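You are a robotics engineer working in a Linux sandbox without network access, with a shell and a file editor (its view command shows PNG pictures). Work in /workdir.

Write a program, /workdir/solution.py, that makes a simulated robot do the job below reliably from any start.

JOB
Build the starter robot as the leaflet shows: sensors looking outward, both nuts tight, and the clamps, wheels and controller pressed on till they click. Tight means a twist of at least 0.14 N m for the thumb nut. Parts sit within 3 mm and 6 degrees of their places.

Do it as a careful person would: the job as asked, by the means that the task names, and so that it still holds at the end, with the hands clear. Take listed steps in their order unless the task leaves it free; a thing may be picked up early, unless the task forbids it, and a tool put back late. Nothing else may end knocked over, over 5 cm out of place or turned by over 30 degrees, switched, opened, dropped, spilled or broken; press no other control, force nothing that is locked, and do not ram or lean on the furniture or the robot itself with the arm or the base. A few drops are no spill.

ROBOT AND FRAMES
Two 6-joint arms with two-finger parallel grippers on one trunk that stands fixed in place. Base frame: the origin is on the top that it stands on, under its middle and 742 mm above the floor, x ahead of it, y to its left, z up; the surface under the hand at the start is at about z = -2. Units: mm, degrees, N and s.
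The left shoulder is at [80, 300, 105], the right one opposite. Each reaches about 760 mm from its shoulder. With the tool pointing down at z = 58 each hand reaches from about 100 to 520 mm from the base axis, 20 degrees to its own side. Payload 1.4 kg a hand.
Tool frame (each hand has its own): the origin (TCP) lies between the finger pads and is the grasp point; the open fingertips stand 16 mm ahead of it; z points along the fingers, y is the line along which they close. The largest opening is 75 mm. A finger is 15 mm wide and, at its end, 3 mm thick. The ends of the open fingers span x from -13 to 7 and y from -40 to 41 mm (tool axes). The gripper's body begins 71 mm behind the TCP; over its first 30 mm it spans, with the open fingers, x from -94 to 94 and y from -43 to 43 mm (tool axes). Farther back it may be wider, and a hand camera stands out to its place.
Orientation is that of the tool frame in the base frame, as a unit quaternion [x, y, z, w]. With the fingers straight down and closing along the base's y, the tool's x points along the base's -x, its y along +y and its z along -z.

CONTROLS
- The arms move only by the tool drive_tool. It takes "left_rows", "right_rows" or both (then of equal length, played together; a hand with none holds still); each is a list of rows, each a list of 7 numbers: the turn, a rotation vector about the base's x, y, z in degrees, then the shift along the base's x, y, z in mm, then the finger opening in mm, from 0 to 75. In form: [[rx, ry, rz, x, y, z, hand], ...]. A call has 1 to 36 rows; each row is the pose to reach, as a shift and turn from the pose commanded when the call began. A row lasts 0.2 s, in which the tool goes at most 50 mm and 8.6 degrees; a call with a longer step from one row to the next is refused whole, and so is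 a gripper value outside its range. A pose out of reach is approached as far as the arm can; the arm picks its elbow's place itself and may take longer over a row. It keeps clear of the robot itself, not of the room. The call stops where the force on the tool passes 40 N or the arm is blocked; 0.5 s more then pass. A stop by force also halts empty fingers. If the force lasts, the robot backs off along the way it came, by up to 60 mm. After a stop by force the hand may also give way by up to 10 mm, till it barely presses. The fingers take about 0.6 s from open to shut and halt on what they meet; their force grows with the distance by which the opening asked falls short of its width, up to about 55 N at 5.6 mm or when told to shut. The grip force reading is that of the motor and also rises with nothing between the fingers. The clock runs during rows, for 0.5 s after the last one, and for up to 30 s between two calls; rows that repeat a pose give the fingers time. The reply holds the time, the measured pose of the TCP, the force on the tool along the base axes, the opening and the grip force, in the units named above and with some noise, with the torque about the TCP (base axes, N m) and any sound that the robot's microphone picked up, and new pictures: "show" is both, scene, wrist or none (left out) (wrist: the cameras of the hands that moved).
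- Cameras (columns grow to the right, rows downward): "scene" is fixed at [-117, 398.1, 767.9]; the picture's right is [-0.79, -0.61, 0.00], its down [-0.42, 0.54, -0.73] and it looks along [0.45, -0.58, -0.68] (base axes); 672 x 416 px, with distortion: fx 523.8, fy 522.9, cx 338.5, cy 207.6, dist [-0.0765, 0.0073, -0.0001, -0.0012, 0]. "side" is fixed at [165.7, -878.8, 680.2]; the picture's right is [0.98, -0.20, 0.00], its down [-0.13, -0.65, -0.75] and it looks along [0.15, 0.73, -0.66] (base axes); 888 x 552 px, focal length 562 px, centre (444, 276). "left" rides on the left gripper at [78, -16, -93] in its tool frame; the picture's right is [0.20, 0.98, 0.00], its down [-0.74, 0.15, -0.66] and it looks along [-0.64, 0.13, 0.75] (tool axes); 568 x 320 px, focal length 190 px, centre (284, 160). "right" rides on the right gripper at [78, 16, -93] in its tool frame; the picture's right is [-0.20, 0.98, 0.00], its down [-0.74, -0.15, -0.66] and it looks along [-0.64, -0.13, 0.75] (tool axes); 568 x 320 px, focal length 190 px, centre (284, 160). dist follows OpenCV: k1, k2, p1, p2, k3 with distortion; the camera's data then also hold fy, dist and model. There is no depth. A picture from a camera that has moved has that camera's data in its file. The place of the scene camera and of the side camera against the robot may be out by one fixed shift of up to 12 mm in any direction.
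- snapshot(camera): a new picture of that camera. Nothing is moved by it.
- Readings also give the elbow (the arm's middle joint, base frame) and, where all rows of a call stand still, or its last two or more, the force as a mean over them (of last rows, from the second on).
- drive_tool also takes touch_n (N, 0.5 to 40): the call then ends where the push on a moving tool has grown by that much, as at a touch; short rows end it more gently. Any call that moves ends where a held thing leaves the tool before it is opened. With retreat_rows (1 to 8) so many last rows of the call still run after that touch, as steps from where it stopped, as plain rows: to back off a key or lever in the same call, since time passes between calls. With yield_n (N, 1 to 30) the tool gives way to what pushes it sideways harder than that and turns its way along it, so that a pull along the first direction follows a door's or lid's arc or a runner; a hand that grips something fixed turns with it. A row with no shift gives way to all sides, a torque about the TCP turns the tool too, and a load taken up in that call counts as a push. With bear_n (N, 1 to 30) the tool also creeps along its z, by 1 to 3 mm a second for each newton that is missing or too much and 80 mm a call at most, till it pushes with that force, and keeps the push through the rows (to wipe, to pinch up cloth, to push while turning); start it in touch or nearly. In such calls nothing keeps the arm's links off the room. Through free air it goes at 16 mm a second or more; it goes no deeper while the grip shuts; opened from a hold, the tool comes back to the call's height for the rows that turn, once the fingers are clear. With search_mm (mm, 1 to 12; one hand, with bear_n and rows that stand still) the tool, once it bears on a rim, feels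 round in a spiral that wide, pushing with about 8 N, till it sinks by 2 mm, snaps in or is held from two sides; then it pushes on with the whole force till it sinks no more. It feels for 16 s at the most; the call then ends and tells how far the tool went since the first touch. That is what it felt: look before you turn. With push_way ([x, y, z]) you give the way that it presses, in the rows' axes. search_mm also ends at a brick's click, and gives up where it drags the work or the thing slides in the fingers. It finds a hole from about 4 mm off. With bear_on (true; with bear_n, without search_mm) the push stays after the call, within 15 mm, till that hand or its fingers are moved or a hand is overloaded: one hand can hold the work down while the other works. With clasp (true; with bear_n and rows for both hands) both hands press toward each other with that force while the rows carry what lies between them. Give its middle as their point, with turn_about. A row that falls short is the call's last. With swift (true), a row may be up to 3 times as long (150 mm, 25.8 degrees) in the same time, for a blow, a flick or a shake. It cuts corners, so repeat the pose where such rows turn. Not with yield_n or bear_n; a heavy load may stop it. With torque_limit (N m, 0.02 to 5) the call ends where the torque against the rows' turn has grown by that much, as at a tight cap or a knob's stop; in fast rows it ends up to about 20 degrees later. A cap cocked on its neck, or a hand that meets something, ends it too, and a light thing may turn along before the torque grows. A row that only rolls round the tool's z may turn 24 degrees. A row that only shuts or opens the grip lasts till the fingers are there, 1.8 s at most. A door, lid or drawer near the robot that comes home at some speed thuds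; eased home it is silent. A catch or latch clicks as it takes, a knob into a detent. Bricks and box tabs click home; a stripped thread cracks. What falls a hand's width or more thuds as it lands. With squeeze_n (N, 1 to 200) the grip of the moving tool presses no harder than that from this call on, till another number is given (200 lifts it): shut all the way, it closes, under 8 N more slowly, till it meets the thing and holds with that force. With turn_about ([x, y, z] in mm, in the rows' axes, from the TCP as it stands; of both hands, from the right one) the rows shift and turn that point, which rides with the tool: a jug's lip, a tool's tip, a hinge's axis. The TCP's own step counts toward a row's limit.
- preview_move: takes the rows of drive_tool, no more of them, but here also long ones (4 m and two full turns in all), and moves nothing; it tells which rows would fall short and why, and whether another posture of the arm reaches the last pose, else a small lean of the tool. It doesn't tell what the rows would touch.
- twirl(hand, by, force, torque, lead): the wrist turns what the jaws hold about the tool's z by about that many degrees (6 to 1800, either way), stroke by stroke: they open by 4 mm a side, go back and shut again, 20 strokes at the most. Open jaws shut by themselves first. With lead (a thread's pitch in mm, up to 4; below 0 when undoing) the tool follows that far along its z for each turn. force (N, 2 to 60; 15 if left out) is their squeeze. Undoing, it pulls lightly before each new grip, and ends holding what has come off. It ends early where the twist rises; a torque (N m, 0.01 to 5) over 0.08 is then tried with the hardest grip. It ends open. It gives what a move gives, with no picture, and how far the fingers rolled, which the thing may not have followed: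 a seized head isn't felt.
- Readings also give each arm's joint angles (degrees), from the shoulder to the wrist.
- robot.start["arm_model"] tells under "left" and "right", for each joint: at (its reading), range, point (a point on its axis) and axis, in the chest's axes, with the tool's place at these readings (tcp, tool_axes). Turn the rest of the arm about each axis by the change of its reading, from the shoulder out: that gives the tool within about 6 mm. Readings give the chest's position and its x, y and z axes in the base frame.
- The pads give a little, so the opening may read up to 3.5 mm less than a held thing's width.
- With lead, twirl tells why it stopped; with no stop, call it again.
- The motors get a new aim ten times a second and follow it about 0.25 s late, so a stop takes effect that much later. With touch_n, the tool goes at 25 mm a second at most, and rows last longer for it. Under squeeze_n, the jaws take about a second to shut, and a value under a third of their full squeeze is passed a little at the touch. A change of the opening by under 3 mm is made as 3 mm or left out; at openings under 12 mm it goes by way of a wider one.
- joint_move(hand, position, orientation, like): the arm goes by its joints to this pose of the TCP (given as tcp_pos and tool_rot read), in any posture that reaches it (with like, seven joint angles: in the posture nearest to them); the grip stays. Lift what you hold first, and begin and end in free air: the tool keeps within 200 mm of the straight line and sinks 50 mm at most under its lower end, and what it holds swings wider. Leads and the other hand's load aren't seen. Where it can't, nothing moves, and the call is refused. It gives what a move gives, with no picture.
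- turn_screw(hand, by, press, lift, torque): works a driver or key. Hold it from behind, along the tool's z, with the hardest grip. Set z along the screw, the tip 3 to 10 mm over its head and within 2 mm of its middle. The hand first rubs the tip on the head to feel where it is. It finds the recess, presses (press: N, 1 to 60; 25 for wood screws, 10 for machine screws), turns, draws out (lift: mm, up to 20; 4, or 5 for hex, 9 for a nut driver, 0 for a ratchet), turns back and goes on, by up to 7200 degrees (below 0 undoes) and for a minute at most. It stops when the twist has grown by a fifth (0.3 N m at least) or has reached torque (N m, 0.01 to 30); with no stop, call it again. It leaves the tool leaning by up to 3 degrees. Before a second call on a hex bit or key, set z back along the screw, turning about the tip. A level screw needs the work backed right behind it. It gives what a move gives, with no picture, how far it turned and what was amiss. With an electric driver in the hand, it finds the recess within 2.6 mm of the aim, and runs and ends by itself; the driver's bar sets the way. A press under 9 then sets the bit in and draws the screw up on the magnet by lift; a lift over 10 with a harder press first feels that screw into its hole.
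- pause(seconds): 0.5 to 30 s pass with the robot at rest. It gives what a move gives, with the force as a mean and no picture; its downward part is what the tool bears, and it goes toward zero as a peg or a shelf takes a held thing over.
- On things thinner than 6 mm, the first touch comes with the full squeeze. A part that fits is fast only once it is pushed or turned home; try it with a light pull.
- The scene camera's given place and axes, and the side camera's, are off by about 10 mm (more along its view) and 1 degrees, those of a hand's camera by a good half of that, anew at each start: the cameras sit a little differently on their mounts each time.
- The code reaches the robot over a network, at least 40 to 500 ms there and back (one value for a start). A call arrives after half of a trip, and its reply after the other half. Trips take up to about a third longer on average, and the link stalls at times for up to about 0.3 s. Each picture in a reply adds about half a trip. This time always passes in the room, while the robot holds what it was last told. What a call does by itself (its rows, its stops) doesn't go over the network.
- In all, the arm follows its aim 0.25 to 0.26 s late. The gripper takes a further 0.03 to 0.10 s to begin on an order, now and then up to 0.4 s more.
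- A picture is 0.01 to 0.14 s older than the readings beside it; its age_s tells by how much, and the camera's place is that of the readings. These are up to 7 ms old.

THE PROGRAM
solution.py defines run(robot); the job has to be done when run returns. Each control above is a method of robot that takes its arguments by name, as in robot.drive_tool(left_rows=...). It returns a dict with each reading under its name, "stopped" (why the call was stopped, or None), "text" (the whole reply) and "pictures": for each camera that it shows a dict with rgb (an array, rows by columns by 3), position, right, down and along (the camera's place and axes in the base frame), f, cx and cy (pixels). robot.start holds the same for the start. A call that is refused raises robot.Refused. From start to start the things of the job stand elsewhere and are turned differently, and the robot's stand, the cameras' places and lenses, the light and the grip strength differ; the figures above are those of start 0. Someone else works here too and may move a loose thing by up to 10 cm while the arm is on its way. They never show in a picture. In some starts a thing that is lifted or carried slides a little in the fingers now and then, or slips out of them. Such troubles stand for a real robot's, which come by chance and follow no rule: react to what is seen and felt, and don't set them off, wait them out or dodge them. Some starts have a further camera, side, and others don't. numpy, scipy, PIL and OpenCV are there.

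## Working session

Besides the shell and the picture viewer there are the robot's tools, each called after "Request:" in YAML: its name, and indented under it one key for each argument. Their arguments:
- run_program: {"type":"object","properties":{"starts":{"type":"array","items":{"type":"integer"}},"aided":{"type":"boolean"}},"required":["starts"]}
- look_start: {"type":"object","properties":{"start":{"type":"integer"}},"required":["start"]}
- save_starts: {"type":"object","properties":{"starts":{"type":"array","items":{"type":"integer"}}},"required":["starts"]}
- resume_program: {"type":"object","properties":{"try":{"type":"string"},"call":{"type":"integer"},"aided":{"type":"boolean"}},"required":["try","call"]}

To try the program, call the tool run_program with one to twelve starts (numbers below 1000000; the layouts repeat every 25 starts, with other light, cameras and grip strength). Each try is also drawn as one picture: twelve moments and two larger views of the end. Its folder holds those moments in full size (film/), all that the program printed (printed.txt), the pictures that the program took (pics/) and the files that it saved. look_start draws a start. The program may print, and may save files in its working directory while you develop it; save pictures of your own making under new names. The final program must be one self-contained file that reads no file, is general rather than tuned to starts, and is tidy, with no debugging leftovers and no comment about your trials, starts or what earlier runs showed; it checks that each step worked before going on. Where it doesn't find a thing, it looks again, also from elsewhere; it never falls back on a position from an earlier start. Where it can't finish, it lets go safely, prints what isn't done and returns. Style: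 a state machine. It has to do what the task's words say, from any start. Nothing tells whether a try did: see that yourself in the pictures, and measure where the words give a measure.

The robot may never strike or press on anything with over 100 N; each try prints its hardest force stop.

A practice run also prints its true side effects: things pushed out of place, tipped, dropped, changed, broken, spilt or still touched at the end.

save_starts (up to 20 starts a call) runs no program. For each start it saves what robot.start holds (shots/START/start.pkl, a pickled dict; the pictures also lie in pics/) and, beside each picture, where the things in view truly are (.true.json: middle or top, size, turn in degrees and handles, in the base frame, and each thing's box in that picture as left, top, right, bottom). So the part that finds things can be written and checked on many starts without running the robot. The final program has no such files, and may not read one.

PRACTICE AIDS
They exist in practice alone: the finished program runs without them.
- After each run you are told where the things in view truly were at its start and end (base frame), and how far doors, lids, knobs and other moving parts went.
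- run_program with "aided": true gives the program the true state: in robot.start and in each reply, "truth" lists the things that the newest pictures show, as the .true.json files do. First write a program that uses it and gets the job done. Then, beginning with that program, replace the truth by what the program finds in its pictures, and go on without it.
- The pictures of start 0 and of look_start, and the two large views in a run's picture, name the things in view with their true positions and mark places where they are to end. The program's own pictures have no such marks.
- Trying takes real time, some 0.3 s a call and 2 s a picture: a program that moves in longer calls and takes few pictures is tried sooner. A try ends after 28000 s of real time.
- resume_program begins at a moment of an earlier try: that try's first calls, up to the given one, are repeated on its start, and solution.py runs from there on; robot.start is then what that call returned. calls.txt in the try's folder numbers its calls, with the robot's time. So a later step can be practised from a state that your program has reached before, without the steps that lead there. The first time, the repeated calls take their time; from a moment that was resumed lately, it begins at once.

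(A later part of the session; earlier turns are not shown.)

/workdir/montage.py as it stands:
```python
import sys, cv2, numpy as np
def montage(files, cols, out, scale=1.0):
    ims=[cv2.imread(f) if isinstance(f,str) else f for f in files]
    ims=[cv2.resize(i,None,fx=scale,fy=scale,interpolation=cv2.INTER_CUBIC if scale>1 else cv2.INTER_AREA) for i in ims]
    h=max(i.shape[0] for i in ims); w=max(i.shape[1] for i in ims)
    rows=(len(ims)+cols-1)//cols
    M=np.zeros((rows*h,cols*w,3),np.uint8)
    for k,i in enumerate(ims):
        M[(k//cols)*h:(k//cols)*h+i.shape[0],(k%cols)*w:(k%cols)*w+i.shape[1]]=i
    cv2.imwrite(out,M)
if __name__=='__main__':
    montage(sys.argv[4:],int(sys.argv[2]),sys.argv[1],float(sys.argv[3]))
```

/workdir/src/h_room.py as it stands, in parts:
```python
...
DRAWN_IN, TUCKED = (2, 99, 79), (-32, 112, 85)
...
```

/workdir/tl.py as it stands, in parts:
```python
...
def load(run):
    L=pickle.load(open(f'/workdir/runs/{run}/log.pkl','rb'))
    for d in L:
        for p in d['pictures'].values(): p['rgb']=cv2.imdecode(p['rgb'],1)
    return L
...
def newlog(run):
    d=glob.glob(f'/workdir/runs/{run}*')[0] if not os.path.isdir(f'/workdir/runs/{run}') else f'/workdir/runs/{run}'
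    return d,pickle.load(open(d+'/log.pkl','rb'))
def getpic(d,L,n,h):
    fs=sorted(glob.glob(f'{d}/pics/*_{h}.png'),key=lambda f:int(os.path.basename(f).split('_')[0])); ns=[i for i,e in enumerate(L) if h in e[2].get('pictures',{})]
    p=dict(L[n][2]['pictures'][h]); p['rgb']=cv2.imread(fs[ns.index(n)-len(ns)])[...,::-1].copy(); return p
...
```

```bash
cd /workdir && cat src/ia_leaflet.py src/ib_survey.py src/j_plans.py src/k_skills.py dev/aid.py dev/rec.py exp/sv.py exp/s1.py
```

```text
# ------------------------------------------------------------------ finding the leaflet, which the arms have to keep clear of


def leaflet_ink(across, up):
    """How dark the print is at points of the sheet: its title and its twelve drawings."""
    ink = 0.25 * (np.abs(across + 80) < 113) * (np.abs(up - 286) < 11)
    for index, (y, x) in enumerate(itertools.product((215, 126, 46), (-150, -50, 50, 150))):
        radius, darkness = {0: (30, 0.75), 10: (37, 0.7), 11: (35, 0.7)}.get(index, (30, 0.36))
        ink = ink + darkness * np.clip((radius - np.hypot(across - x, up - y)) / 16 + 0.5, 0, 1)
    return ink


def leaflet_likeness(picture, camera, frames, backs, alongs):
    """How well the picture shows the leaflet's print, for each frame and each shift back from it and along it."""
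    across, up = np.meshgrid(np.arange(alongs[0] - 250, alongs[-1] + 250, 10.0), np.arange(5, 300, 10.0))
    on_sheet = across.ravel() - alongs[:, None]
    inks, sheets = leaflet_ink(on_sheet, up.ravel()).T.astype(np.float32), (np.abs(on_sheet.T) < 210).astype(np.float32)
    red = cv2.GaussianBlur(picture.rgb[..., 0], None, 1.5)

    def likeness(frame):
        view = inv(camera) @ frame
        points = carry(view @ turn(x=60), np.dstack([across, up, 0 * up])) + backs[:, None, None, None] * view[:3, 1]
        strips = cv2.remap(red, np.vstack(picture.project(points)).astype(np.float32), None, cv2.INTER_LINEAR)
        paper = cv2.morphologyEx(strips, cv2.MORPH_CLOSE, np.ones((1, 11)))
        dark, lit = (values.reshape(len(backs), -1) for values in (1 - strips / (paper + 0.01), np.clip(3 * paper - 0.9, 0, 1)))
        count, darks, ink = lit @ sheets + 1, lit * dark @ sheets, lit @ inks
        shared = np.maximum(lit * dark @ inks - darks * ink / count, 0)
        fit = shared ** 2 / (lit * dark ** 2 @ sheets - darks ** 2 / count + 1) / (lit @ inks ** 2 - ink ** 2 / count + 1)
        return count * fit ** 2 * (carry(turn(x=-60), inv(view)[:3, 3])[2] + 0.87 * backs > 40)[:, None]

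    return np.array([likeness(frame) for frame in frames])


def find_leaflet(views, near=None):
    """The leaflet's pose on the table, from (picture, camera) pairs; anywhere, or near a pose."""
    if near is None:
        frames, backs, alongs = [turn(z=yaw) for yaw in range(-210, 31, 4)], np.arange(0, 750, 12.0), np.arange(-720, 721, 12.0)
    else:
        frames, backs, alongs = [near @ turn(z=yaw) for yaw in range(-8, 9)], np.arange(-45, 46, 3.0), np.arange(-45, 46, 3.0)
    scores = sum(leaflet_likeness(picture, camera, frames, backs, alongs) for picture, camera in views)
    frame, back, along = np.unravel_index(scores.argmax(), scores.shape)
    return frames[frame] @ shift(alongs[along], backs[back]), scores.max()


# ------------------------------------------------------------------ looking over the table

INWARD = {"left": -1, "right": 1}
CELLS = np.mgrid[-40:900:25, -750:751:25, 10:11].reshape(3, -1).T.astype(float)


def stated_camera(data):
    pose = shift(*data["position"])
    pose[:3, :3] = Rotation.from_matrix(np.c_[data["right"], data["down"], data["along"]]).as_matrix()
    return pose


class Surveyor(Watcher):
    def sharpness(self, arm, tool, picture):
        """For each cell of the table, how well the hand's camera shows it from this pose, from 0 to 1."""
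        points = carry(inv(tool @ arm.mount), CELLS)
        seen = (points[:, 2] > 20) & picture.holds(picture.project(points), 12) & (length(points) < 450)
        seen[seen] = render(self.scene(arm, []), points[seen] / points[seen, 2:], np.zeros(3))[0] < 0
        return seen * np.clip((450 - length(points)) / 230, 0, 1)

    def viewpoints(self, picture):
        """The postures from which the table can be looked at, each with its arm and what it shows."""
        found, obstacles, leaflet = [], self.obstacles(), self.pose(self.leaflet)
        obstacles += [(self.leaflet.kind, leaflet @ shift(x, -40)) for x in (-50, 50)]
        stances = [(reach, 125, 0, roll) for reach in (230, 320, 410) for roll in (-80, 0, 80)] + [(490, 110, -15, 0), (580, 95, -33, 0)]
        for arm, swing, (reach, height, tilt, roll) in itertools.product(self.arms, range(-45, 106, 15), stances):
            tool = (shift(*BASE[arm.hand][:2], height) @ turn(z=swing * INWARD[arm.hand]) @ shift(reach) @
                    turn(y=tilt) @ DOWN @ turn(z=roll))
            along, back = carry(inv(leaflet), tool[:3, 3])[:2]
            if (abs(along) < 480 and -480 < back < 40 and joint_room(inverse(arm.hand, tool)) > 2 and
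                    self.clearance(arm, tool, WIDE, obstacles) > 12):
                found.append((arm, inverse(arm.hand, tool), self.sharpness(arm, tool, picture)))
        return found


# ------------------------------------------------------------------ choosing arms, grasps and places

PICK_ROOM = 14.0
LOOSE = 4.0
HOVER = 50.0


@dataclass(eq=False)
class Stance:
    """How an arm holds a part that lies at some pose: the grasp, and which of the part's twins it is taken on."""
    arm: Arm
    grasp: Grasp
    twin: np.ndarray
    cost: float


class Stances:
    """The ways in which the arms can hold a kind of part at one pose; their room is checked when they are asked for."""

    def __init__(self, room, kind, pose, obstacles, extra_gap, needed, away=None, toward=None):
        self.room, self.kind, self.pose, self.obstacles = room, kind, pose, obstacles
        self.extra_gap, self.needed, self.checked = extra_gap, needed, {}
        self.tools = (pose @ np.array(kind.twins))[None] @ np.array([grasp.tool for grasp in kind.grasps])[:, None]
        self.hovers = self.tools @ shift(z=-HOVER) if away is None else shift(*away) @ self.tools
        lean = np.arccos(np.clip(-self.tools[..., 2, 2], -1, 1)) / RAD
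        cost = (lean / 15) ** 2 + np.array([grasp.pinch.cost for grasp in kind.grasps])[:, None]
        if toward is not None:
            cost = cost + 1 - self.tools[..., :2, 0] @ unit(toward[:2] - pose[:2, 3])
        self.costs = []
        for arm in room.arms:
            off = room.world.state[FIRST[arm.hand] + OFFSETS]
            spare = np.minimum(*(joint_room(inverse(arm.hand, tools) - off) for tools in (self.tools, self.hovers)))
            self.costs.append(np.where((spare > 5) & (lean < 58), cost + np.maximum(20 - spare, 0) ** 2 / 40, np.inf))
        self.bounds = np.min(self.costs, axis=2)

    def best(self, side, index):
        """The cheapest stance with room for this arm and grasp, or None."""
        if (side, index) not in self.checked:
            arm, grasp, costs = self.room.arms[side], self.kind.grasps[index], self.costs[side][index]
            gap, best = min(grasp.pinch.width + self.extra_gap, WIDE), None
            for twin in np.argsort(costs):
                if costs[twin] >= (best.cost if best else np.inf):
                    break
                tool, hover = self.room.over_table(self.tools[index, twin], gap), self.hovers[index, twin]
                spare = min(self.room.clearance(arm, pose, gap, self.obstacles) for pose in (tool, between(tool, hover, 0.3), hover))
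                cost = costs[twin] + 4 * max(1.5 - spare, 0)
                if spare > self.needed and tool[2, 3] - self.tools[index, twin, 2, 3] < 4 and cost < (best.cost if best else np.inf):
                    best = Stance(arm, grasp, self.kind.twins[twin], cost)
            self.checked[side, index] = best
            self.bounds[side, index] = best.cost if best else np.inf
        return self.checked[side, index]


def common_grasp(here, there):
    """The cheapest pair of stances with one arm and grasp at two poses, or None."""
    while np.isfinite((here.bounds + there.bounds).min()):
        key = np.unravel_index((here.bounds + there.bounds).argmin(), here.bounds.shape)
        if key in here.checked and key in there.checked:
            return here.best(*key), there.best(*key)
        if here.best(*key):
            there.best(*key)
    return None


class Planner(Watcher):
    chassis = None

    def over_table(self, tool, gap):
        """The tool's pose, raised as far as its fingertips need to clear the table."""
        lowest = carry(tool, finger_shape(round(gap))[0].corners)[:, 2].min()
        return shift(z=max(self.world.table + 1.6 - lowest, 0)) @ tool

    def to_pick(self, thing):
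        return Stances(self, thing.kind, self.pose(thing), self.obstacles(thing), PICK_ROOM, 1.0)

    def to_seat(self, thing, seat):
        chassis = self.pose(self.chassis)
        away = chassis[:3, :3] @ seat.way * seat.entry + (0, 0, 30)
        return Stances(self, seat.kind, chassis @ seat.pose, self.obstacles(thing), LOOSE, 0.0, away, chassis[:3, 3])


# ------------------------------------------------------------------ taking, setting down and fitting parts


class Lost(Trouble):
    """A thing is not where it was thought to be."""


class Worker(Planner):
    def watch(self, arm, reply, thing):
        """Takes in a picture that has to show the thing."""
        supports = self.look(arm, reply, thing)
        if supports[thing] < SEEN:
            raise Lost(thing)
        return supports

    def pick(self, thing, stance, squeeze=30):
        arm, pinch = stance.arm, stance.grasp.pinch
        gap = min(pinch.width + PICK_ROOM, WIDE)

        def tool(back):
            return self.over_table(self.pose(thing) @ stance.twin @ stance.grasp.tool, gap) @ shift(z=-back)

        self.watch(arm, self.travel(arm, arm.joints_for(tool(HOVER)), gap, show="wrist"), thing)
        self.watch(arm, arm.move(tool(22), show="wrist"), thing)
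        self.look(arm, arm.move(tool(6), 8, show="wrist"), thing)
        arm.move(tool(0), 4)
        self.look(arm, arm.grip(pinch.width + 5, show="wrist"), thing)
        pads = shift(z=-PAD) @ inv(arm.tool) @ self.pose(thing) @ stance.twin @ stance.grasp.tool @ shift(z=PAD)
        arm.grip(0, squeeze_n=squeeze)
        if not -4 < arm.gap - pinch.width < 2:
            arm.grip(gap)
            arm.move(tool(HOVER))
            raise Lost(thing)
        pads = to_pose(to_step(pads) * (0, 1, 0, 1, 0, 1))
        arm.held, arm.pinch = thing, pinch
        arm.first_hold = thing.offset = shift(z=PAD) @ pads @ shift(z=-PAD) @ inv(stance.grasp.tool)
        arm.move(shift(z=12) @ arm.tool, 5)
        self.look(arm, arm.move(arm.tool @ shift(z=-30), show="wrist"))

    def release(self, arm):
        arm.grip(arm.pinch.width + LOOSE)
        arm.held = None

    def seat_tool(self, thing, seat, stance, height):
        """The tool's pose with the held part that far short of its seat."""
        return self.pose(self.chassis) @ shift(*np.multiply(seat.way, height)) @ seat.pose @ stance.twin @ inv(thing.offset)

    def seat_error(self, thing, seat, stance):
        """The turn and shift of the held part from its seat, in the chassis' axes."""
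        pose, goal = inv(self.pose(self.chassis)) @ self.pose(thing), seat.pose @ stance.twin
        middle = thing.kind.solid.middle
        return np.r_[to_step(pose @ inv(goal))[:3], carry(pose, middle) - carry(goal, middle)]


np.set_printoptions(precision=1,suppress=True,linewidth=200)
TRUE={'robot chassis':('chassis',0),'motor clamp':('clamp',180),'wall sensor':('sensor',0),'drive wheel':('wheel',197),'spacer':('spacer',0),'thumb nut':('nut',0),'yellow battery':('battery',0),'deck board':('deck',0),'square motor':('motor',0)}
def note(**k): REC.log[-1][2].setdefault('notes',{}).update(k)
def N(): return len(REC.log)-1
_look=Watcher.look
def look(self,arm,reply,*wanted):
    s=_look(self,arm,reply,*wanted)
    note(**{'look':(arm.hand,arm.gap,arm.mount,[(t.kind.name,inv(arm.camera)@self.pose(t),s.get(t)) for t in self.things])})
    return s
Watcher.look=look
def from_truth(w,robot):
    for t in robot.start['truth']:
        if t['name'] in TRUE:
            n,y=TRUE[t['name']]; k=KINDS[n]
            th=w.add(k,SAME,shift(*t['centre'][:2])@turn(z=t['yaw']+y)@shift(*-k.solid.middle[:2]),(1,1,12 if n=='wheel' else 2))
            if n=='chassis': w.chassis=th
    for arm in w.arms:
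        w.find_mount(arm,[(Picture(robot.start['pictures'][arm.hand]),arm.gap,arm.camera[2,:3])])
def extra(reply):
    return ' | '.join(l for l in reply['text'].split('\n') if not re.match(r'clock|left_|right_|chest|\w+ joints allow|truth|pictures|stops so far',l))[:260]


import pickle, time, traceback
class Rec:
    def __init__(s, robot):
        s.r=robot; s.start=robot.start; s.Refused=robot.Refused; s.log=[]; s.keep('start',{},robot.start)
    def keep(s,name,args,r):
        d={k:v for k,v in r.items() if k!='pictures'}
        d['pictures']={c:{k:v for k,v in p.items() if k!='rgb'} for c,p in r.get('pictures',{}).items()}
        s.log.append((name,args,d))
    def __getattr__(s,name):
        def f(**a):
            try: r=getattr(s.r,name)(**a)
            except s.Refused as e:
                s.log.append((name,a,{'refused':str(e)})); raise
            s.keep(name,a,r); return r
        return f
def run(robot):
    global REC
    REC=Rec(robot)
    try: main(REC)
    except Exception: print(traceback.format_exc())
    finally: pickle.dump(REC.log,open('log.pkl','wb'))
def main(robot):
    w=Surveyor(robot); views=[(Picture(p),stated_camera(p)) for p in robot.start['pictures'].values()]; miss=np.ones(len(CELLS))
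    for arm in w.arms:
        w.follow(arm,postures_between(arm.hand,arm.joints,folded(arm.joints,TUCKED),30))
    for arm in w.arms:
        for sw in (95,50,5):
            g=np.r_[sw*INWARD[arm.hand],TUCKED,0,0]
            r=w.follow(arm,postures_between(arm.hand,arm.joints,g,44)+[g],show='wrist'); pic=Picture(r['pictures'][arm.hand]); views.append((pic,arm.camera))
            miss*=1-.8*w.sharpness(arm,arm.tool,pic)
    P,s=find_leaflet(views); print(P[:2,3],round(yaw_of(P)),round(s),end=' ')
    w.leaflet=w.add(KINDS['leaflet'],SAME,P,(0,0,0)); note(leaf=P)
    x,y,_=carry(inv(P),CELLS).T
    miss*=np.clip((600-abs(x))/200,0,1)*np.clip((520+y)/120,0,1)*(y<np.where(abs(x)<215,0,130))
    t=time.time(); V=w.viewpoints(pic); print(len(V),round(time.time()-t,1),round(miss.sum()),end=': ')
    for k in range(12):
        arm,q,sh=max(V,key=lambda v:v[2]@miss)
        w.travel(arm,q,show='wrist'); miss*=1-.8*sh; print(round(miss.sum()),end=' ')
def flipcheck(w,arm,reply,th):
    pic=Picture(reply['pictures'][arm.hand]); res=[]
    for f in (0,180):
        m=th.kind.solid.middle; P=w.pose(th)@shift(*m)@turn(z=f)@shift(*-m)
        J=w.world.slopes(arm.hand,arm.joints,th.place,P)
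        res.append((sight(pic,[(th.kind.solid,inv(arm.camera)@P)]+w.scene(arm,[]),0,arm.camera[2,:3],2*J@w.world.cov@J.T).support,f,P))
    w.world.put(th.place,max(res)[2],(1,1,2))
def insert(w,th,seat,st):
    arm=st.arm; T=lambda h:w.seat_tool(th,seat,st,h); E=lambda:w.seat_error(th,seat,st)
    s=w.look(arm,w.travel(arm,arm.joints_for(T(seat.entry+30)),show='wrist'),w.chassis)
    for k in range(5):
        for h in (10,5,2):
            s=w.look(arm,arm.move(T(seat.entry+h),6,show='wrist'),w.chassis)
        print(N(),' above',E(),round(s[w.chassis],2),round(s[th],2))
        arm.move(T(seat.entry-2.5),2); e=E(); print(N(),' try',e,arm.force)
        if e[5]>seat.entry-1.5:
            P=arm.tool
            r=arm.play([arm.joints_for(shift(a*np.cos(i*.9),a*np.sin(i*.9))@P) for i,a in enumerate(np.r_[np.linspace(.5,4,28),3,2,1,0])],show='wrist')
            e=E(); print(N(),' wiggled',e,arm.force)
        if e[5]<seat.entry-1.5: break
    for k in range(4):
        h=E()[5]
        r=arm.move(T(max(h-8,-1)),2,show='wrist'); print(N(),' down',E(),arm.force,extra(r))
        if E()[5]<.7 or h-E()[5]<1: break
    w.release(arm); th.place,th.offset,th.seat=w.chassis.place,seat.pose,seat
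    w.look(arm,arm.move(shift(z=40)@arm.tool,8,show='wrist'),w.chassis)
def main(robot):
    w=Worker(robot); from_truth(w,robot)
    arm=w.arms[0]; C=w.pose(w.chassis)
    for dx,r in ((60,0),(20,50),(20,-60)):
        s=w.look(arm,w.travel(arm,arm.joints_for(shift(C[0,3]+dx,C[1,3],110)@turn(z=r-30)@DOWN),show='wrist'),w.chassis); print(N(),[(t.kind.name,round(v,2)) for t,v in s.items()])
    done=[]
    for name in ('motor','motor','battery','sensor','sensor','spacer','spacer','spacer'):
        t0=time.time(); opts=[]
        for th in w.things:
            if th.kind.name==name and not th.seat:
                if name=='motor':
                    P=w.pose(th); flipcheck(w,arm,w.travel(arm,arm.joints_for(shift(P[0,3],P[1,3],90)@turn(z=-30)@DOWN),show='wrist'),th)
                here=w.to_pick(th); here.bounds[1]=np.inf
                for seat in SEATS:
                    if seat.kind is th.kind and seat not in done:
                        c=common_grasp(here,w.to_seat(th,seat))
                        if c: opts.append((c[0].cost+c[1].cost,th,seat,c))
        if not opts: print('no plan',name); continue
        cost,th,seat,(a,b)=min(opts,key=lambda o:o[0]); done.append(seat)
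        print(N(),name,w.pose(th)[:2,3],'seat',SEATS.index(seat),'cost',round(cost,1),round(time.time()-t0,1))
        try: w.pick(th,a)
        except Lost: print('lost'); continue
        print(N(),' picked',a.arm.gap,to_step(th.offset@a.grasp.tool))
        insert(w,th,seat,b)
```

```bash
cd /workdir && cat tl.py v.py lg.py; python3 lg.py 020_start9 4 7; ls runs | tail -12; tail -5 runs/020_start9/calls.txt
```

```text
import sys,glob,pickle,os
for f in sorted(glob.glob('/workdir/src/*.py')): exec(compile(open(f).read(),f,'exec'))
from montage import montage
np.set_printoptions(precision=2,suppress=True,linewidth=200)
def load(run):
    L=pickle.load(open(f'/workdir/runs/{run}/log.pkl','rb'))
    for d in L:
        for p in d['pictures'].values(): p['rgb']=cv2.imdecode(p['rgb'],1)
    return L
def campose(p):
    T=np.eye(4);T[:3,0]=p['right'];T[:3,1]=p['down'];T[:3,2]=p['along'];T[:3,3]=p['position']
    u,_,v=np.linalg.svd(T[:3,:3]);T[:3,:3]=u@v
    return T
def proj(p,X):
    c=carry(inv(campose(p)),X);return c[...,:2]/c[...,2:]*p['f']+[p['cx'],p['cy']]
def crop(im,c,r,s,g=1.0):
    M=np.array([[s,0,(r-c[0])*s],[0,s,(r-c[1])*s]],float)
    o=cv2.warpAffine(im,M,(int(2*r*s),int(2*r*s)),flags=cv2.INTER_CUBIC)
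    return (255*(o[...,::-1]/255.)**g).astype(np.uint8)
def rd(d,h):
    T=shift(*d[h+'_tcp_pos']); T[:3,:3]=Rotation.from_quat(d[h+'_tool_rot']).as_matrix(); return T

def newlog(run):
    d=glob.glob(f'/workdir/runs/{run}*')[0] if not os.path.isdir(f'/workdir/runs/{run}') else f'/workdir/runs/{run}'
    return d,pickle.load(open(d+'/log.pkl','rb'))
def getpic(d,L,n,h):
    fs=sorted(glob.glob(f'{d}/pics/*_{h}.png'),key=lambda f:int(os.path.basename(f).split('_')[0])); ns=[i for i,e in enumerate(L) if h in e[2].get('pictures',{})]
    p=dict(L[n][2]['pictures'][h]); p['rgb']=cv2.imread(fs[ns.index(n)-len(ns)])[...,::-1].copy(); return p
def draw(p,scene,box,s,which=None,g=.8):
    pic=Picture(p); x0,y0,x1,y1=box
    im=(np.clip(pic.rgb*.72,0,1)**g*255).astype(np.uint8)[y0:y1,x0:x1,::-1]
    im=cv2.resize(im,None,fx=s,fy=s,interpolation=cv2.INTER_CUBIC)
    for i in (range(len(scene)) if which is None else which):
        if carry(scene[i][1],scene[i][0].middle)[2]<20: continue
        try: m=Match(pic,scene,i,np.array([0,0,-1.]),2,2.5)
        except Exception: continue
        for q in (m.pixels+.5-(x0,y0))*s-.5: cv2.circle(im,tuple(np.rint(q).astype(int).tolist()),0 if s<3 else 1,[(0,255,0),(255,0,255),(0,0,255),(255,255,0)][i%4],-1)
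    return im
# v.py RUN [-s scale] [-c cols] [-b x0,y0,x1,y1] [-n (no overlay)] call...
from tl import *
import argparse
ap=argparse.ArgumentParser(); ap.add_argument('run'); ap.add_argument('calls',nargs='+'); ap.add_argument('-s',type=float,default=2.5); ap.add_argument('-c',type=int,default=2); ap.add_argument('-b',default='174,20,394,220'); ap.add_argument('-n',action='store_true')
a=ap.parse_args(); d,L=newlog(a.run); ims=[]; bx=(0,0,568,320) if a.b=='f' else tuple(map(int,a.b.split(',')))
for c in a.calls:
    n=int(c.rstrip('n')); lk=L[n][2].get('notes',{}).get('look')
    for h in L[n][2]['pictures']:
        if h not in HANDS: continue
        sc=[]
        if lk and lk[0]==h and not a.n and not c.endswith('n'): sc=[(KINDS[k].solid,P) for k,P,_ in lk[3] if k in KINDS]+[(fingers(lk[1]),inv(lk[2]))]
        im=draw(getpic(d,L,n,h),sc,bx,a.s); cv2.putText(im,f'{n} '+(' '.join(f'{k[:4]}{v:.2f}' for k,_,v in lk[3] if v is not None) if lk else ''),(3,14),0,.45,(0,0,255),1); ims.append(im)
montage(ims,a.c,'/tmp/m.png')
from tl import *
d,L=newlog(sys.argv[1]); h=sys.argv[4] if len(sys.argv)>4 else None
np.set_printoptions(precision=1)
for n in range(int(sys.argv[2]),min(int(sys.argv[3])+1,len(L))):
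    nm,a,r=L[n]; hh=h or a.get('hand') or ('left' if 'left_rows' in a else 'right')
    if hh+'_tcp_pos' not in r: print(n,nm,r.get('refused','')); continue
    rows=a.get(hh+'_rows',[[0]*7])
    print(n,hh[0],len(rows),np.array(rows[-1][3:]),{k:v for k,v in a.items() if 'rows' not in k and k!='show'} or '','P'*('show' in a),r[hh+'_tcp_pos'],r[hh+'_force'],r[hh+'_finger_gap'],' | '.join(l for l in r['text'].split('\n') if not re.match(r'clock|left_|right_|chest|\w+ joints allow|truth|pictures|stops so',l))[:200])
4 l 7 [97.1 30.9  0.6 75. ]  P [143.9, 200.4, 186.5] [-0.4, -0.6, -0.2] 75.0 
5 l 7 [46.3 88.2  0.5 75. ]  P [188.5, 288.7, 188.1] [-0.3, -0.1, 0.3] 75.0 
6 r 14 [-139.9   92.5    0.6   75. ]  P [161.8, -217.9, 186.6] [0.7, -0.3, 0.5] 75.0 the right forearm leant on something, up to 19 N | stopped in row 6 (right hand): the arm was blocked (forearm on something outside); the commanded pose is now the measured one
014_start8
015_start8
016_start8
017_start8
018_start8
019_start8
020_start0
020_start14
020_start17
020_start2
020_start21
020_start9
2 5.3 s drive_tool
3 9.0 s drive_tool
4 11.6 s drive_tool
5 14.1 s drive_tool
6 16.2 s drive_tool
```

```bash
cd /workdir && for s in 0 2 14 17 21; do n=$(wc -l < runs/020_start$s/calls.txt); echo == $s $n; python3 lg.py 020_start$s $((n-2)) $((n+1)) | cut -c1-330; done; ls runs/020_start9 runs/020_start9/film; python3 lg.py 020_start9 0 3
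```

```text
== 0 19
17 r 13 [-119.6  436.     1.5   75. ]  P [218.2, -23.8, 125.5] [-1.8, -2.5, -1.6] 75.0 
18 r 10 [ -27.5 -276.2   61.5   75. ]   [192.2, -300.6, 188.2] [-0.3, -0.1, 0.1] 75.0 
19 l 9 [  39.8 -262.8  -15.    75. ]  P [409.2, -45.8, 119.9] [0.1, -1.7, 0.5] 75.0 
== 2 22
20 r 9 [-35.9 308.  -20.4  75. ]  P [202.8, 168.9, 121.2] [1.9, 4.2, 1.1] 75.1 right hand out of reach, approached as far as the arm can: row 8 (row 8: the arm would meet the other arm; short by 14.0 mm and 2.0 degrees) | the right forearm leant on something, up to 7 N
21 l 2 [ 0.9 -5.3  1.3 75. ]   [189.8, 305.3, 185.7] [0.1, 2.0, -0.9] 74.8 left hand out of reach, approached as far as the arm can: row 1 (row 1: the arm would meet the other arm; short by 6.0 mm and 2.0 degrees)
22 r 22 [ 417.6 -618.9  -25.7   75. ]  P [612.3, -454.7, 91.2] [-1.0, 0.6, 0.4] 75.1 
== 14 21
19 r 13 [451.9   0.7 -89.5  75. ]  P [638.0, -298.6, 90.6] [-3.8, -0.4, -1.3] 75.1 
20 l 22 [ 70.3 223.7  62.   75. ]   [190.8, 301.7, 187.5] [-0.4, -0.3, 0.0] 75.1 
21 r 23 [-429.7  558.9    0.1   75. ]  P [267.1, 179.3, 98.7] [-1.3, -0.8, 0.4] 75.1 right hand out of reach, approached as far as the arm can: row 18 (row 18: the arm would meet the other arm; short by 34.0 mm and 4.0 degrees)
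== 17 22
20 r 17 [-350.2 -186.5   26.9   75. ]  P [118.7, -75.4, 122.4] [0.8, 1.1, 0.3] 74.9 
21 r 22 [  72.  -224.6   64.6   75. ]   [192.2, -300.8, 186.8] [0.9, -1.3, 0.1] 74.9 
22 l 23 [-431.  -561.9   -1.7   75. ]  P [268.3, -178.3, 95.8] [-0.8, -0.1, -0.3] 74.9 left hand out of reach, approached as far as the arm can: row 18 (row 18: the arm would meet the other arm; short by 39.0 mm and 4.0 degrees)
== 21 22
20 r 17 [350.2 188.2 -28.7  75. ]  P [470.9, 110.9, 99.1] [-1.6, -0.6, -0.1] 75.0 
21 r 16 [-280.2 -410.9   87.9   75. ]   [188.9, -298.2, 186.6] [0.5, 0.7, 0.4] 75.0 
22 l 25 [-323.4 -691.4  -14.5   75. ]  P [562.4, 190.1, 121.9] [-1.2, 0.6, 0.2] 75.0 left hand out of reach, approached as far as the arm can: row 8 (row 8: the arm can't take that pose from this posture; short by 10.0 mm and 1.0 degrees)
runs/020_start9:
calls.txt
film
film.png
log.pkl
pics
printed.txt
solution.py

runs/020_start9/film:
00_0s.png
01_0s.png
02_5s.png
03_5s.png
04_5s.png
05_5s.png
06_12s.png
07_12s.png
08_12s.png
09_12s.png
10_17s.png
11_17s.png
0 r 1 [0 0 0 0]   [387.4, -220.8, 120.5] [0.4, 0.4, -0.4] 75.0 
1 l 9 [-206.7    1.8   74.    75. ]   [192.1, 299.2, 187.7] [-0.8, 1.3, -0.6] 75.0 
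2 r 9 [-200.5  -43.    66.7   75. ]   [188.5, -262.4, 186.3] [1.1, 0.9, 1.5] 75.0 
3 l 14 [-143.5 -129.1   -0.6   75. ]  P [46.9, 169.0, 186.4] [-0.5, 0.6, 0.2] 75.0 
```

```bash
cd /workdir && python3 -c "
import cv2
for f in ['10_17s','11_17s']:
    print(cv2.imread(f'runs/020_start9/film/{f}.png').shape)
from montage import montage
montage([cv2.imread(f'runs/020_start9/film/{f}.png') for f in ['10_17s','11_17s']],2,'/tmp/m.png')
"; for s in 0 2 14 17 21; do echo == $s; grep -v '^ *File\|^ *\^\|^ *~' runs/020_start$s/printed.txt | head -5 | cut -c1-200; python3 lg.py 020_start$s 0 30 | grep 'leant\|out of reach' | cut -c1-300; done
```

```text
(400, 640, 3)
(400, 640, 3)
== 0
[ 564.6 -174.4] -78 344 95 0.4 636: 533 458 384 331 290 252 218 193 171 Traceback (most recent call last):
    try: main(REC)
    w.travel(arm,q,show='wrist'); miss*=1-.8*sh; print(round(miss.sum()),end=' ')
    return self.follow(arm, postures, opening, **options)
    raise Trouble(f"the {arm.hand} arm did not arrive")
== 2
[469.4  30.7] -34 261 71 0.3 564: 458 378 319 272 240 212 186 164 143 128 Traceback (most recent call last):
    try: main(REC)
    w.travel(arm,q,show='wrist'); miss*=1-.8*sh; print(round(miss.sum()),end=' ')
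    return self.follow(arm, postures, opening, **options)
    raise Trouble(f"the {arm.hand} arm did not arrive")
20 r 9 [-35.9 308.  -20.4  75. ]  P [202.8, 168.9, 121.2] [1.9, 4.2, 1.1] 75.1 right hand out of reach, approached as far as the arm can: row 8 (row 8: the arm would meet the other arm; short by 14.0 mm and 2.0 degrees) | the right forearm leant on something, up to 7 N
21 l 2 [ 0.9 -5.3  1.3 75. ]   [189.8, 305.3, 185.7] [0.1, 2.0, -0.9] 74.8 left hand out of reach, approached as far as the arm can: row 1 (row 1: the arm would meet the other arm; short by 6.0 mm and 2.0 degrees)
== 14
[473.6  41.8] -42 270 76 0.3 555: 454 373 321 272 238 206 181 160 142 Traceback (most recent call last):
    try: main(REC)
    w.travel(arm,q,show='wrist'); miss*=1-.8*sh; print(round(miss.sum()),end=' ')
    return self.follow(arm, postures, opening, **options)
    raise Trouble(f"the {arm.hand} arm did not arrive")
15 r 19 [-179.9  557.7   -8.7   75. ]  P [223.0, 157.2, 117.1] [0.0, 1.0, 0.5] 75.1 right hand out of reach, approached as far as the arm can: row 18 (row 18: the arm would meet the other arm; short by 36.0 mm and 1.0 degrees) | the right forearm leant on something, up to 5 N
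21 r 23 [-429.7  558.9    0.1   75. ]  P [267.1, 179.3, 98.7] [-1.3, -0.8, 0.4] 75.1 right hand out of reach, approached as far as the arm can: row 18 (row 18: the arm would meet the other arm; short by 34.0 mm and 4.0 degrees)
== 17
[474.5 -24.9] -138 301 78 0.8 557: 455 373 320 273 238 207 181 160 142 124 Traceback (most recent call last):
    try: main(REC)
    w.travel(arm,q,show='wrist'); miss*=1-.8*sh; print(round(miss.sum()),end=' ')
    return self.follow(arm, postures, opening, **options)
    raise Trouble(f"the {arm.hand} arm did not arrive")
15 l 21 [-148.9 -631.6  -11.8   75. ]  P [235.7, -147.7, 116.6] [-0.1, 0.4, 0.0] 74.9 left hand out of reach, approached as far as the arm can: row 19 (row 19: the arm would meet the other arm; short by 9.0 mm and 0.0 degrees)
22 l 23 [-431.  -561.9   -1.7   75. ]  P [268.3, -178.3, 95.8] [-0.8, -0.1, -0.3] 74.9 left hand out of reach, approached as far as the arm can: row 18 (row 18: the arm would meet the other arm; short by 39.0 mm and 4.0 degrees)
== 21
[483.7  -0. ] -134 517 78 0.6 553: 456 374 324 278 233 205 178 156 139 123 Traceback (most recent call last):
    try: main(REC)
    w.travel(arm,q,show='wrist'); miss*=1-.8*sh; print(round(miss.sum()),end=' ')
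    return self.follow(arm, postures, opening, **options)
    raise Trouble(f"the {arm.hand} arm did not arrive")
15 l 21 [-150.6 -631.5   -8.7   75. ]  P [217.7, -153.0, 119.6] [-1.7, 4.7, -1.8] 75.0 left hand out of reach, approached as far as the arm can: row 20 (row 20: the arm would meet the other arm; short by 32.0 mm and 1.0 degrees) | the left forearm leant on something, up to 5 N
22 l 25 [-323.4 -691.4  -14.5   75. ]  P [562.4, 190.1, 121.9] [-1.2, 0.6, 0.2] 75.0 left hand out of reach, approached as far as the arm can: row 8 (row 8: the arm can't take that pose from this posture; short by 10.0 mm and 1.0 degrees)
```

View /tmp/m.png

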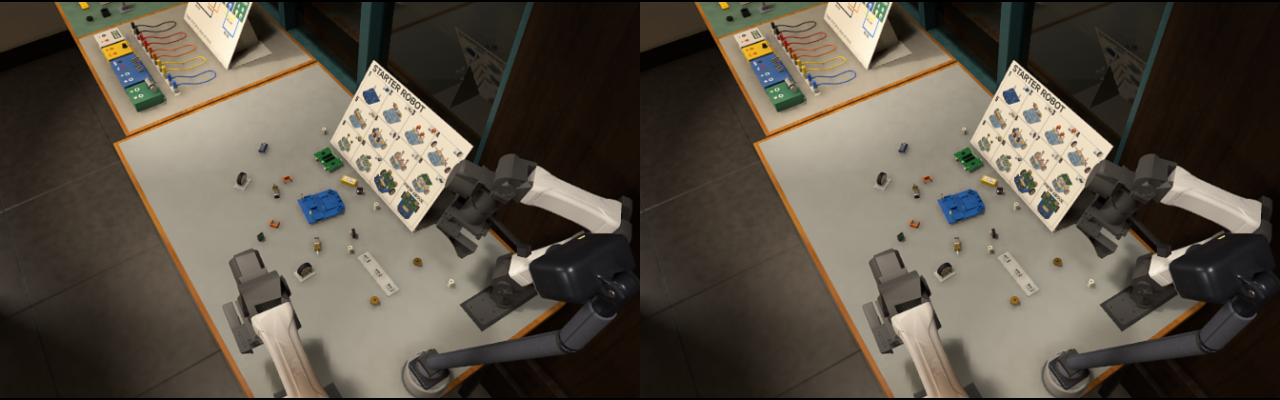

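```bash
cd /workdir
cat > t_a.py <<'E'
from tl import *
ims=[]
for r,n in (('020_start0',9),('020_start2',11),('020_start14',10),('020_start21',12)):
    d,L=newlog(r)
    while not L[n][2]['pictures']: n+=1
    h=list(L[n][2]['pictures'])[0]; ims.append(getpic(d,L,n,h)['rgb'][...,::-1].copy())
montage(ims,2,'/tmp/m.png')
E
python3 t_a.py; cat montage.py; cat t_leaf.py
```

```text
import sys, cv2, numpy as np
def montage(files, cols, out, scale=1.0):
    ims=[cv2.imread(f) if isinstance(f,str) else f for f in files]
    ims=[cv2.resize(i,None,fx=scale,fy=scale,interpolation=cv2.INTER_CUBIC if scale>1 else cv2.INTER_AREA) for i in ims]
    h=max(i.shape[0] for i in ims); w=max(i.shape[1] for i in ims)
    rows=(len(ims)+cols-1)//cols
    M=np.zeros((rows*h,cols*w,3),np.uint8)
    for k,i in enumerate(ims):
        M[(k//cols)*h:(k//cols)*h+i.shape[0],(k%cols)*w:(k%cols)*w+i.shape[1]]=i
    cv2.imwrite(out,M)
if __name__=='__main__':
    montage(sys.argv[4:],int(sys.argv[2]),sys.argv[1],float(sys.argv[3]))
from tl import *
import json,time
out={}; ims=[]
for s in list(range(25))+[32,34,37,39,48]:
    S=pickle.load(open(f'shots/{s}/start.pkl','rb')); V={c:(Picture(p),campose(p)) for c,p in S['pictures'].items()}; t=time.time()
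    R=[find_leaflet([V[c] for c in cs]) for cs in (['scene','side','left','right'],['scene','left','right'],['left','right'])]
    P=R[0][0]; X=carry(inv(P),[t['centre'] for t in json.load(open(f'shots/{s}/pics/000_scene.true.json'))['things']])
    print(s,*[np.r_[p[:2,3],yaw_of(p),v].round().astype(int) for p,v in R],X.min(0)[:2].round(),X.max(0)[:2].round(),round(time.time()-t)); out[s]=P
pickle.dump(out,open('/tmp/leaf.pkl','wb'))
```

View /tmp/m.png

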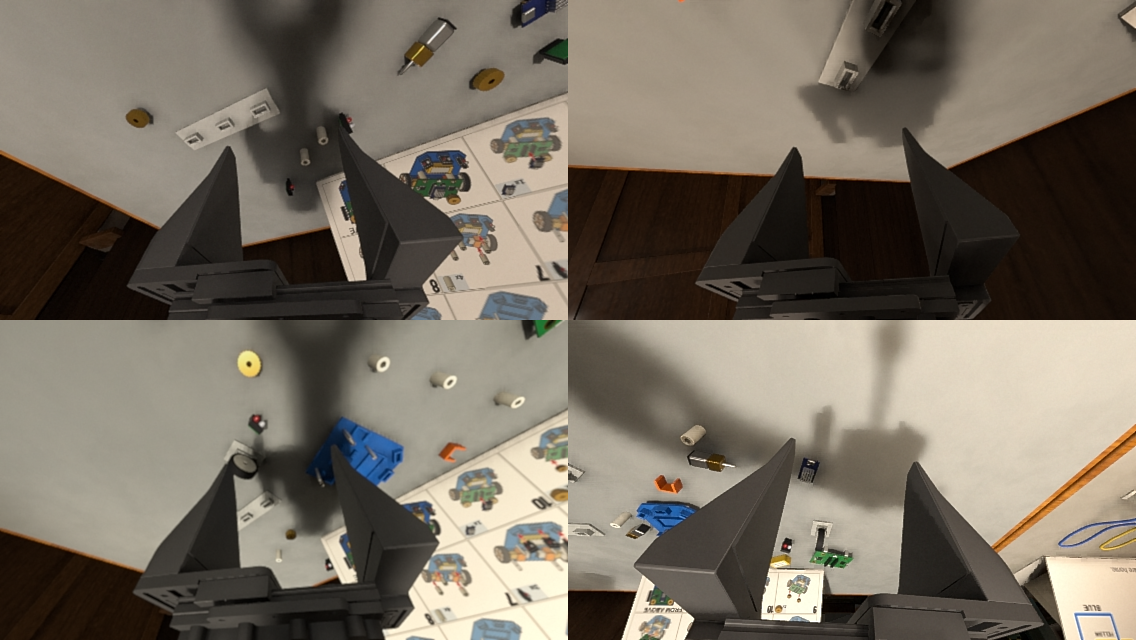

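```bash
cd /workdir && timeout 550 python3 t_leaf.py; cp /tmp/leaf.pkl leaf.pkl
```

```text
0 [ 509 -171  -82  271] [ 509 -171  -82  251] [547 124 -34  25] [-313. -350.] [369. -14.] 10
1 [455 -87 -42 472] [455 -87 -42 471] [466 -82 -34  85] [-307. -352.] [344. -28.] 9
2 [469  31 -34 259] [ 783 -104  -78   61] [ 783 -104  -78   61] [-295. -389.] [273.  62.] 9
3 [ 407   41 -134  313] [ 407   41 -134  313] [ 484    0 -138  189] [-382. -258.] [268.  47.] 10
4 [ 541   94 -134  490] [ 516   85 -134  317] [ 533   86 -134   73] [-310. -353.] [381.  32.] 10
5 [ 422 -187  -86  209] [ 422 -187  -86  209] [ 444 -168  -90   57] [-276. -312.] [413. -63.] 9
6 [460  89 -82 122] [487  68 -82  88] [454  50 -70  57] [-309. -316.] [407. -28.] 9
7 [509 138  -2 443] [509 138  -2 443] [ 440  132 -130   29] [-202. -386.] [434. -61.] 9
8 [443 132 -98 358] [443 132 -98 356] [468 468 -90  30] [-352. -330.] [454. -20.] 9
9 [ 548 -209 -178  295] [ 548 -209 -178  120] [ 553 -207 -174   77] [-258. -364.] [390.  10.] 8
10 [524  47 -38 497] [524  47 -38 497] [609 -20 -34  57] [-389. -381.] [ 310. -127.] 8
11 [516  36 -82 415] [ 549  347 -114   48] [504  23 -86  39] [-296. -387.] [344. -63.] 8
12 [408 118 -82 211] [408 118 -82 201] [455 426 -58  49] [-337. -325.] [391. -28.] 9
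13 [ 458   42 -134  409] [ 458   42 -134  409] [ 528   23 -138  117] [-267. -356.] [162. -11.] 9
14 [474  42 -42 251] [474  42 -42 251] [463 -12 -38  50] [-213. -411.] [318.  83.] 10
15 [485  17 -38 384] [442  20 -38 187] [501   1 -42  46] [-293. -371.] [252.  37.] 10
16 [499  95 -86 416] [499  95 -86 410] [489 472 -78  57] [-263. -299.] [297. -17.] 10
17 [ 449  -30 -142  165] [740  96 -78  87] [ 475  -25 -138   81] [-231. -347.] [444. -43.] 10
18 [520  36 -94 193] [520  36 -94 193] [481 455 -82  65] [-312. -379.] [201. -24.] 10
19 [557  45 -94 184] [567  21 -94 106] [567  21 -94 106] [-279. -382.] [330. -30.] 10
20 [ 484  -17 -134  409] [ 442  -43 -134  324] [ 527   12 -130  122] [-304. -324.] [333. -39.] 10
21 [ 485  -51 -134  425] [ 485  -51 -134  425] [ 509   -8 -134  235] [-253. -406.] [218. -68.] 9
22 [545   4 -82 500] [545   4 -82 454] [539 137 -62  42] [-305. -388.] [211. -56.] 9
23 [533  47 -94 521] [533  47 -94 520] [484 479 -86  62] [-226. -419.] [265. -48.] 9
24 [ 479 -267  174  317] [ 479 -267  174  296] [ 487 -281  170   65] [-276. -385.] [366.   8.] 10
32 [481   2 -94 283] [481   2 -94 271] [507 -11 -98  80] [-212. -338.] [431.   0.] 10
34 [447 152 -86 179] [447 152 -86 179] [468 168 -90  56] [-260. -338.] [387.  44.] 10
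37 [468  15 -38 610] [485  17 -38 489] [528 -83 -18  68] [-313. -359.] [413. -55.] 10
39 [ 391  -27 -134  339] [ 391  -27 -134  339] [ 828  548 -102   58] [-240. -362.] [283. 137.] 10
48 [ 493    8 -138  395] [ 494   25 -138  309] [ 497    7 -142  133] [-231. -418.] [254. -41.] 11
```

```bash
cd /workdir && python3 - <<'E'
import pickle,json
L=pickle.load(open('runs/020_start0/log.pkl','rb'))
for t in L[0][2]['truth']: print({k:v for k,v in t.items() if k!='box'})
print([len(e[2].get('truth',[])) for e in L])
print(set(t['name'] for e in L for t in e[2].get('truth',[])))
E
ls runs
```

```text
{'name': 'robot chassis', 'centre': [287.0, -230.0, 23.0], 'size': [92.0, 119.0, 49.0], 'yaw': -11.0, 'tilt': 0, 'foot_top_z': [-2.0, 48.0]}
{'name': 'square motor', 'centre': [230.0, -117.0, 6.0], 'size': [16.0, 16.0, 51.0], 'yaw': 81.0, 'tilt': 90, 'foot_top_z': [-2.0, 14.0]}
{'name': 'square motor', 'centre': [390.0, -251.0, 6.0], 'size': [16.0, 16.0, 51.0], 'yaw': 130.0, 'tilt': 90, 'foot_top_z': [-2.0, 14.0]}
{'name': 'spacer', 'centre': [449.0, -366.0, 10.0], 'size': [12.0, 12.0, 24.0], 'yaw': -177.0, 'tilt': 0, 'foot_top_z': [-2.0, 22.0]}
{'name': 'spacer', 'centre': [372.0, -108.0, 10.0], 'size': [12.0, 12.0, 24.0], 'yaw': 66.0, 'tilt': 0, 'foot_top_z': [-2.0, 22.0]}
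{'name': 'spacer', 'centre': [478.0, -399.0, 10.0], 'size': [12.0, 12.0, 24.0], 'yaw': -19.0, 'tilt': 0, 'foot_top_z': [-2.0, 22.0]}
{'name': 'spacer', 'centre': [212.0, -340.0, 10.0], 'size': [12.0, 12.0, 24.0], 'yaw': -122.0, 'tilt': 0, 'foot_top_z': [-2.0, 22.0]}
{'name': 'deck board', 'centre': [394.0, 23.0, 15.0], 'size': [84.0, 56.0, 10.0], 'yaw': -83.0, 'tilt': 0, 'foot_top_z': [10.0, 20.0]}
{'name': 'yellow battery', 'centre': [284.0, 63.0, 6.0], 'size': [44.0, 22.0, 15.0], 'yaw': -71.0, 'tilt': 0, 'foot_top_z': [-2.0, 13.0]}
{'name': 'wall sensor', 'centre': [439.0, -129.0, 12.0], 'size': [18.0, 14.0, 28.0], 'yaw': 120.0, 'tilt': 0, 'foot_top_z': [-2.0, 26.0]}
{'name': 'wall sensor', 'centre': [439.0, -333.0, 12.0], 'size': [18.0, 14.0, 28.0], 'yaw': -169.0, 'tilt': 0, 'foot_top_z': [-2.0, 26.0]}
{'name': 'wall sensor', 'centre': [533.0, -442.0, 12.0], 'size': [18.0, 14.0, 28.0], 'yaw': 174.0, 'tilt': 0, 'foot_top_z': [-2.0, 26.0]}
{'name': 'motor clamp', 'centre': [414.0, 132.0, 5.0], 'size': [14.0, 23.0, 19.0], 'yaw': 76.0, 'tilt': 90, 'foot_top_z': [-2.0, 12.0]}
{'name': 'drive wheel', 'centre': [144.0, -90.0, 22.0], 'size': [40.0, 40.0, 12.0], 'yaw': -120.0, 'tilt': 90, 'foot_top_z': [2.0, 42.0]}
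{'name': 'thumb nut', 'centre': [339.0, -567.0, 6.0], 'size': [22.0, 22.0, 15.0], 'yaw': -89.0, 'tilt': 0, 'foot_top_z': [-2.0, 13.0]}
{'name': 'motor clamp', 'centre': [298.0, -332.0, 5.0], 'size': [14.0, 23.0, 19.0], 'yaw': 75.0, 'tilt': 90, 'foot_top_z': [-2.0, 12.0]}
[16, 16, 16, 16, 16, 16, 16, 16, 16, 16, 16, 16, 16, 16, 16, 16, 16, 16, 16, 16]
{'spacer', 'drive wheel', 'thumb nut', 'square motor', 'motor clamp', 'wall sensor', 'yellow battery', 'deck board', 'robot chassis'}
002_start1
004_start0
008_start0
008_start12
008_start8
009_start0
010_start8
011_start8
012_start8
013_start8
014_start8
015_start8
016_start8
017_start8
018_start8
019_start8
020_start0
020_start14
020_start17
020_start2
020_start21
020_start9
```

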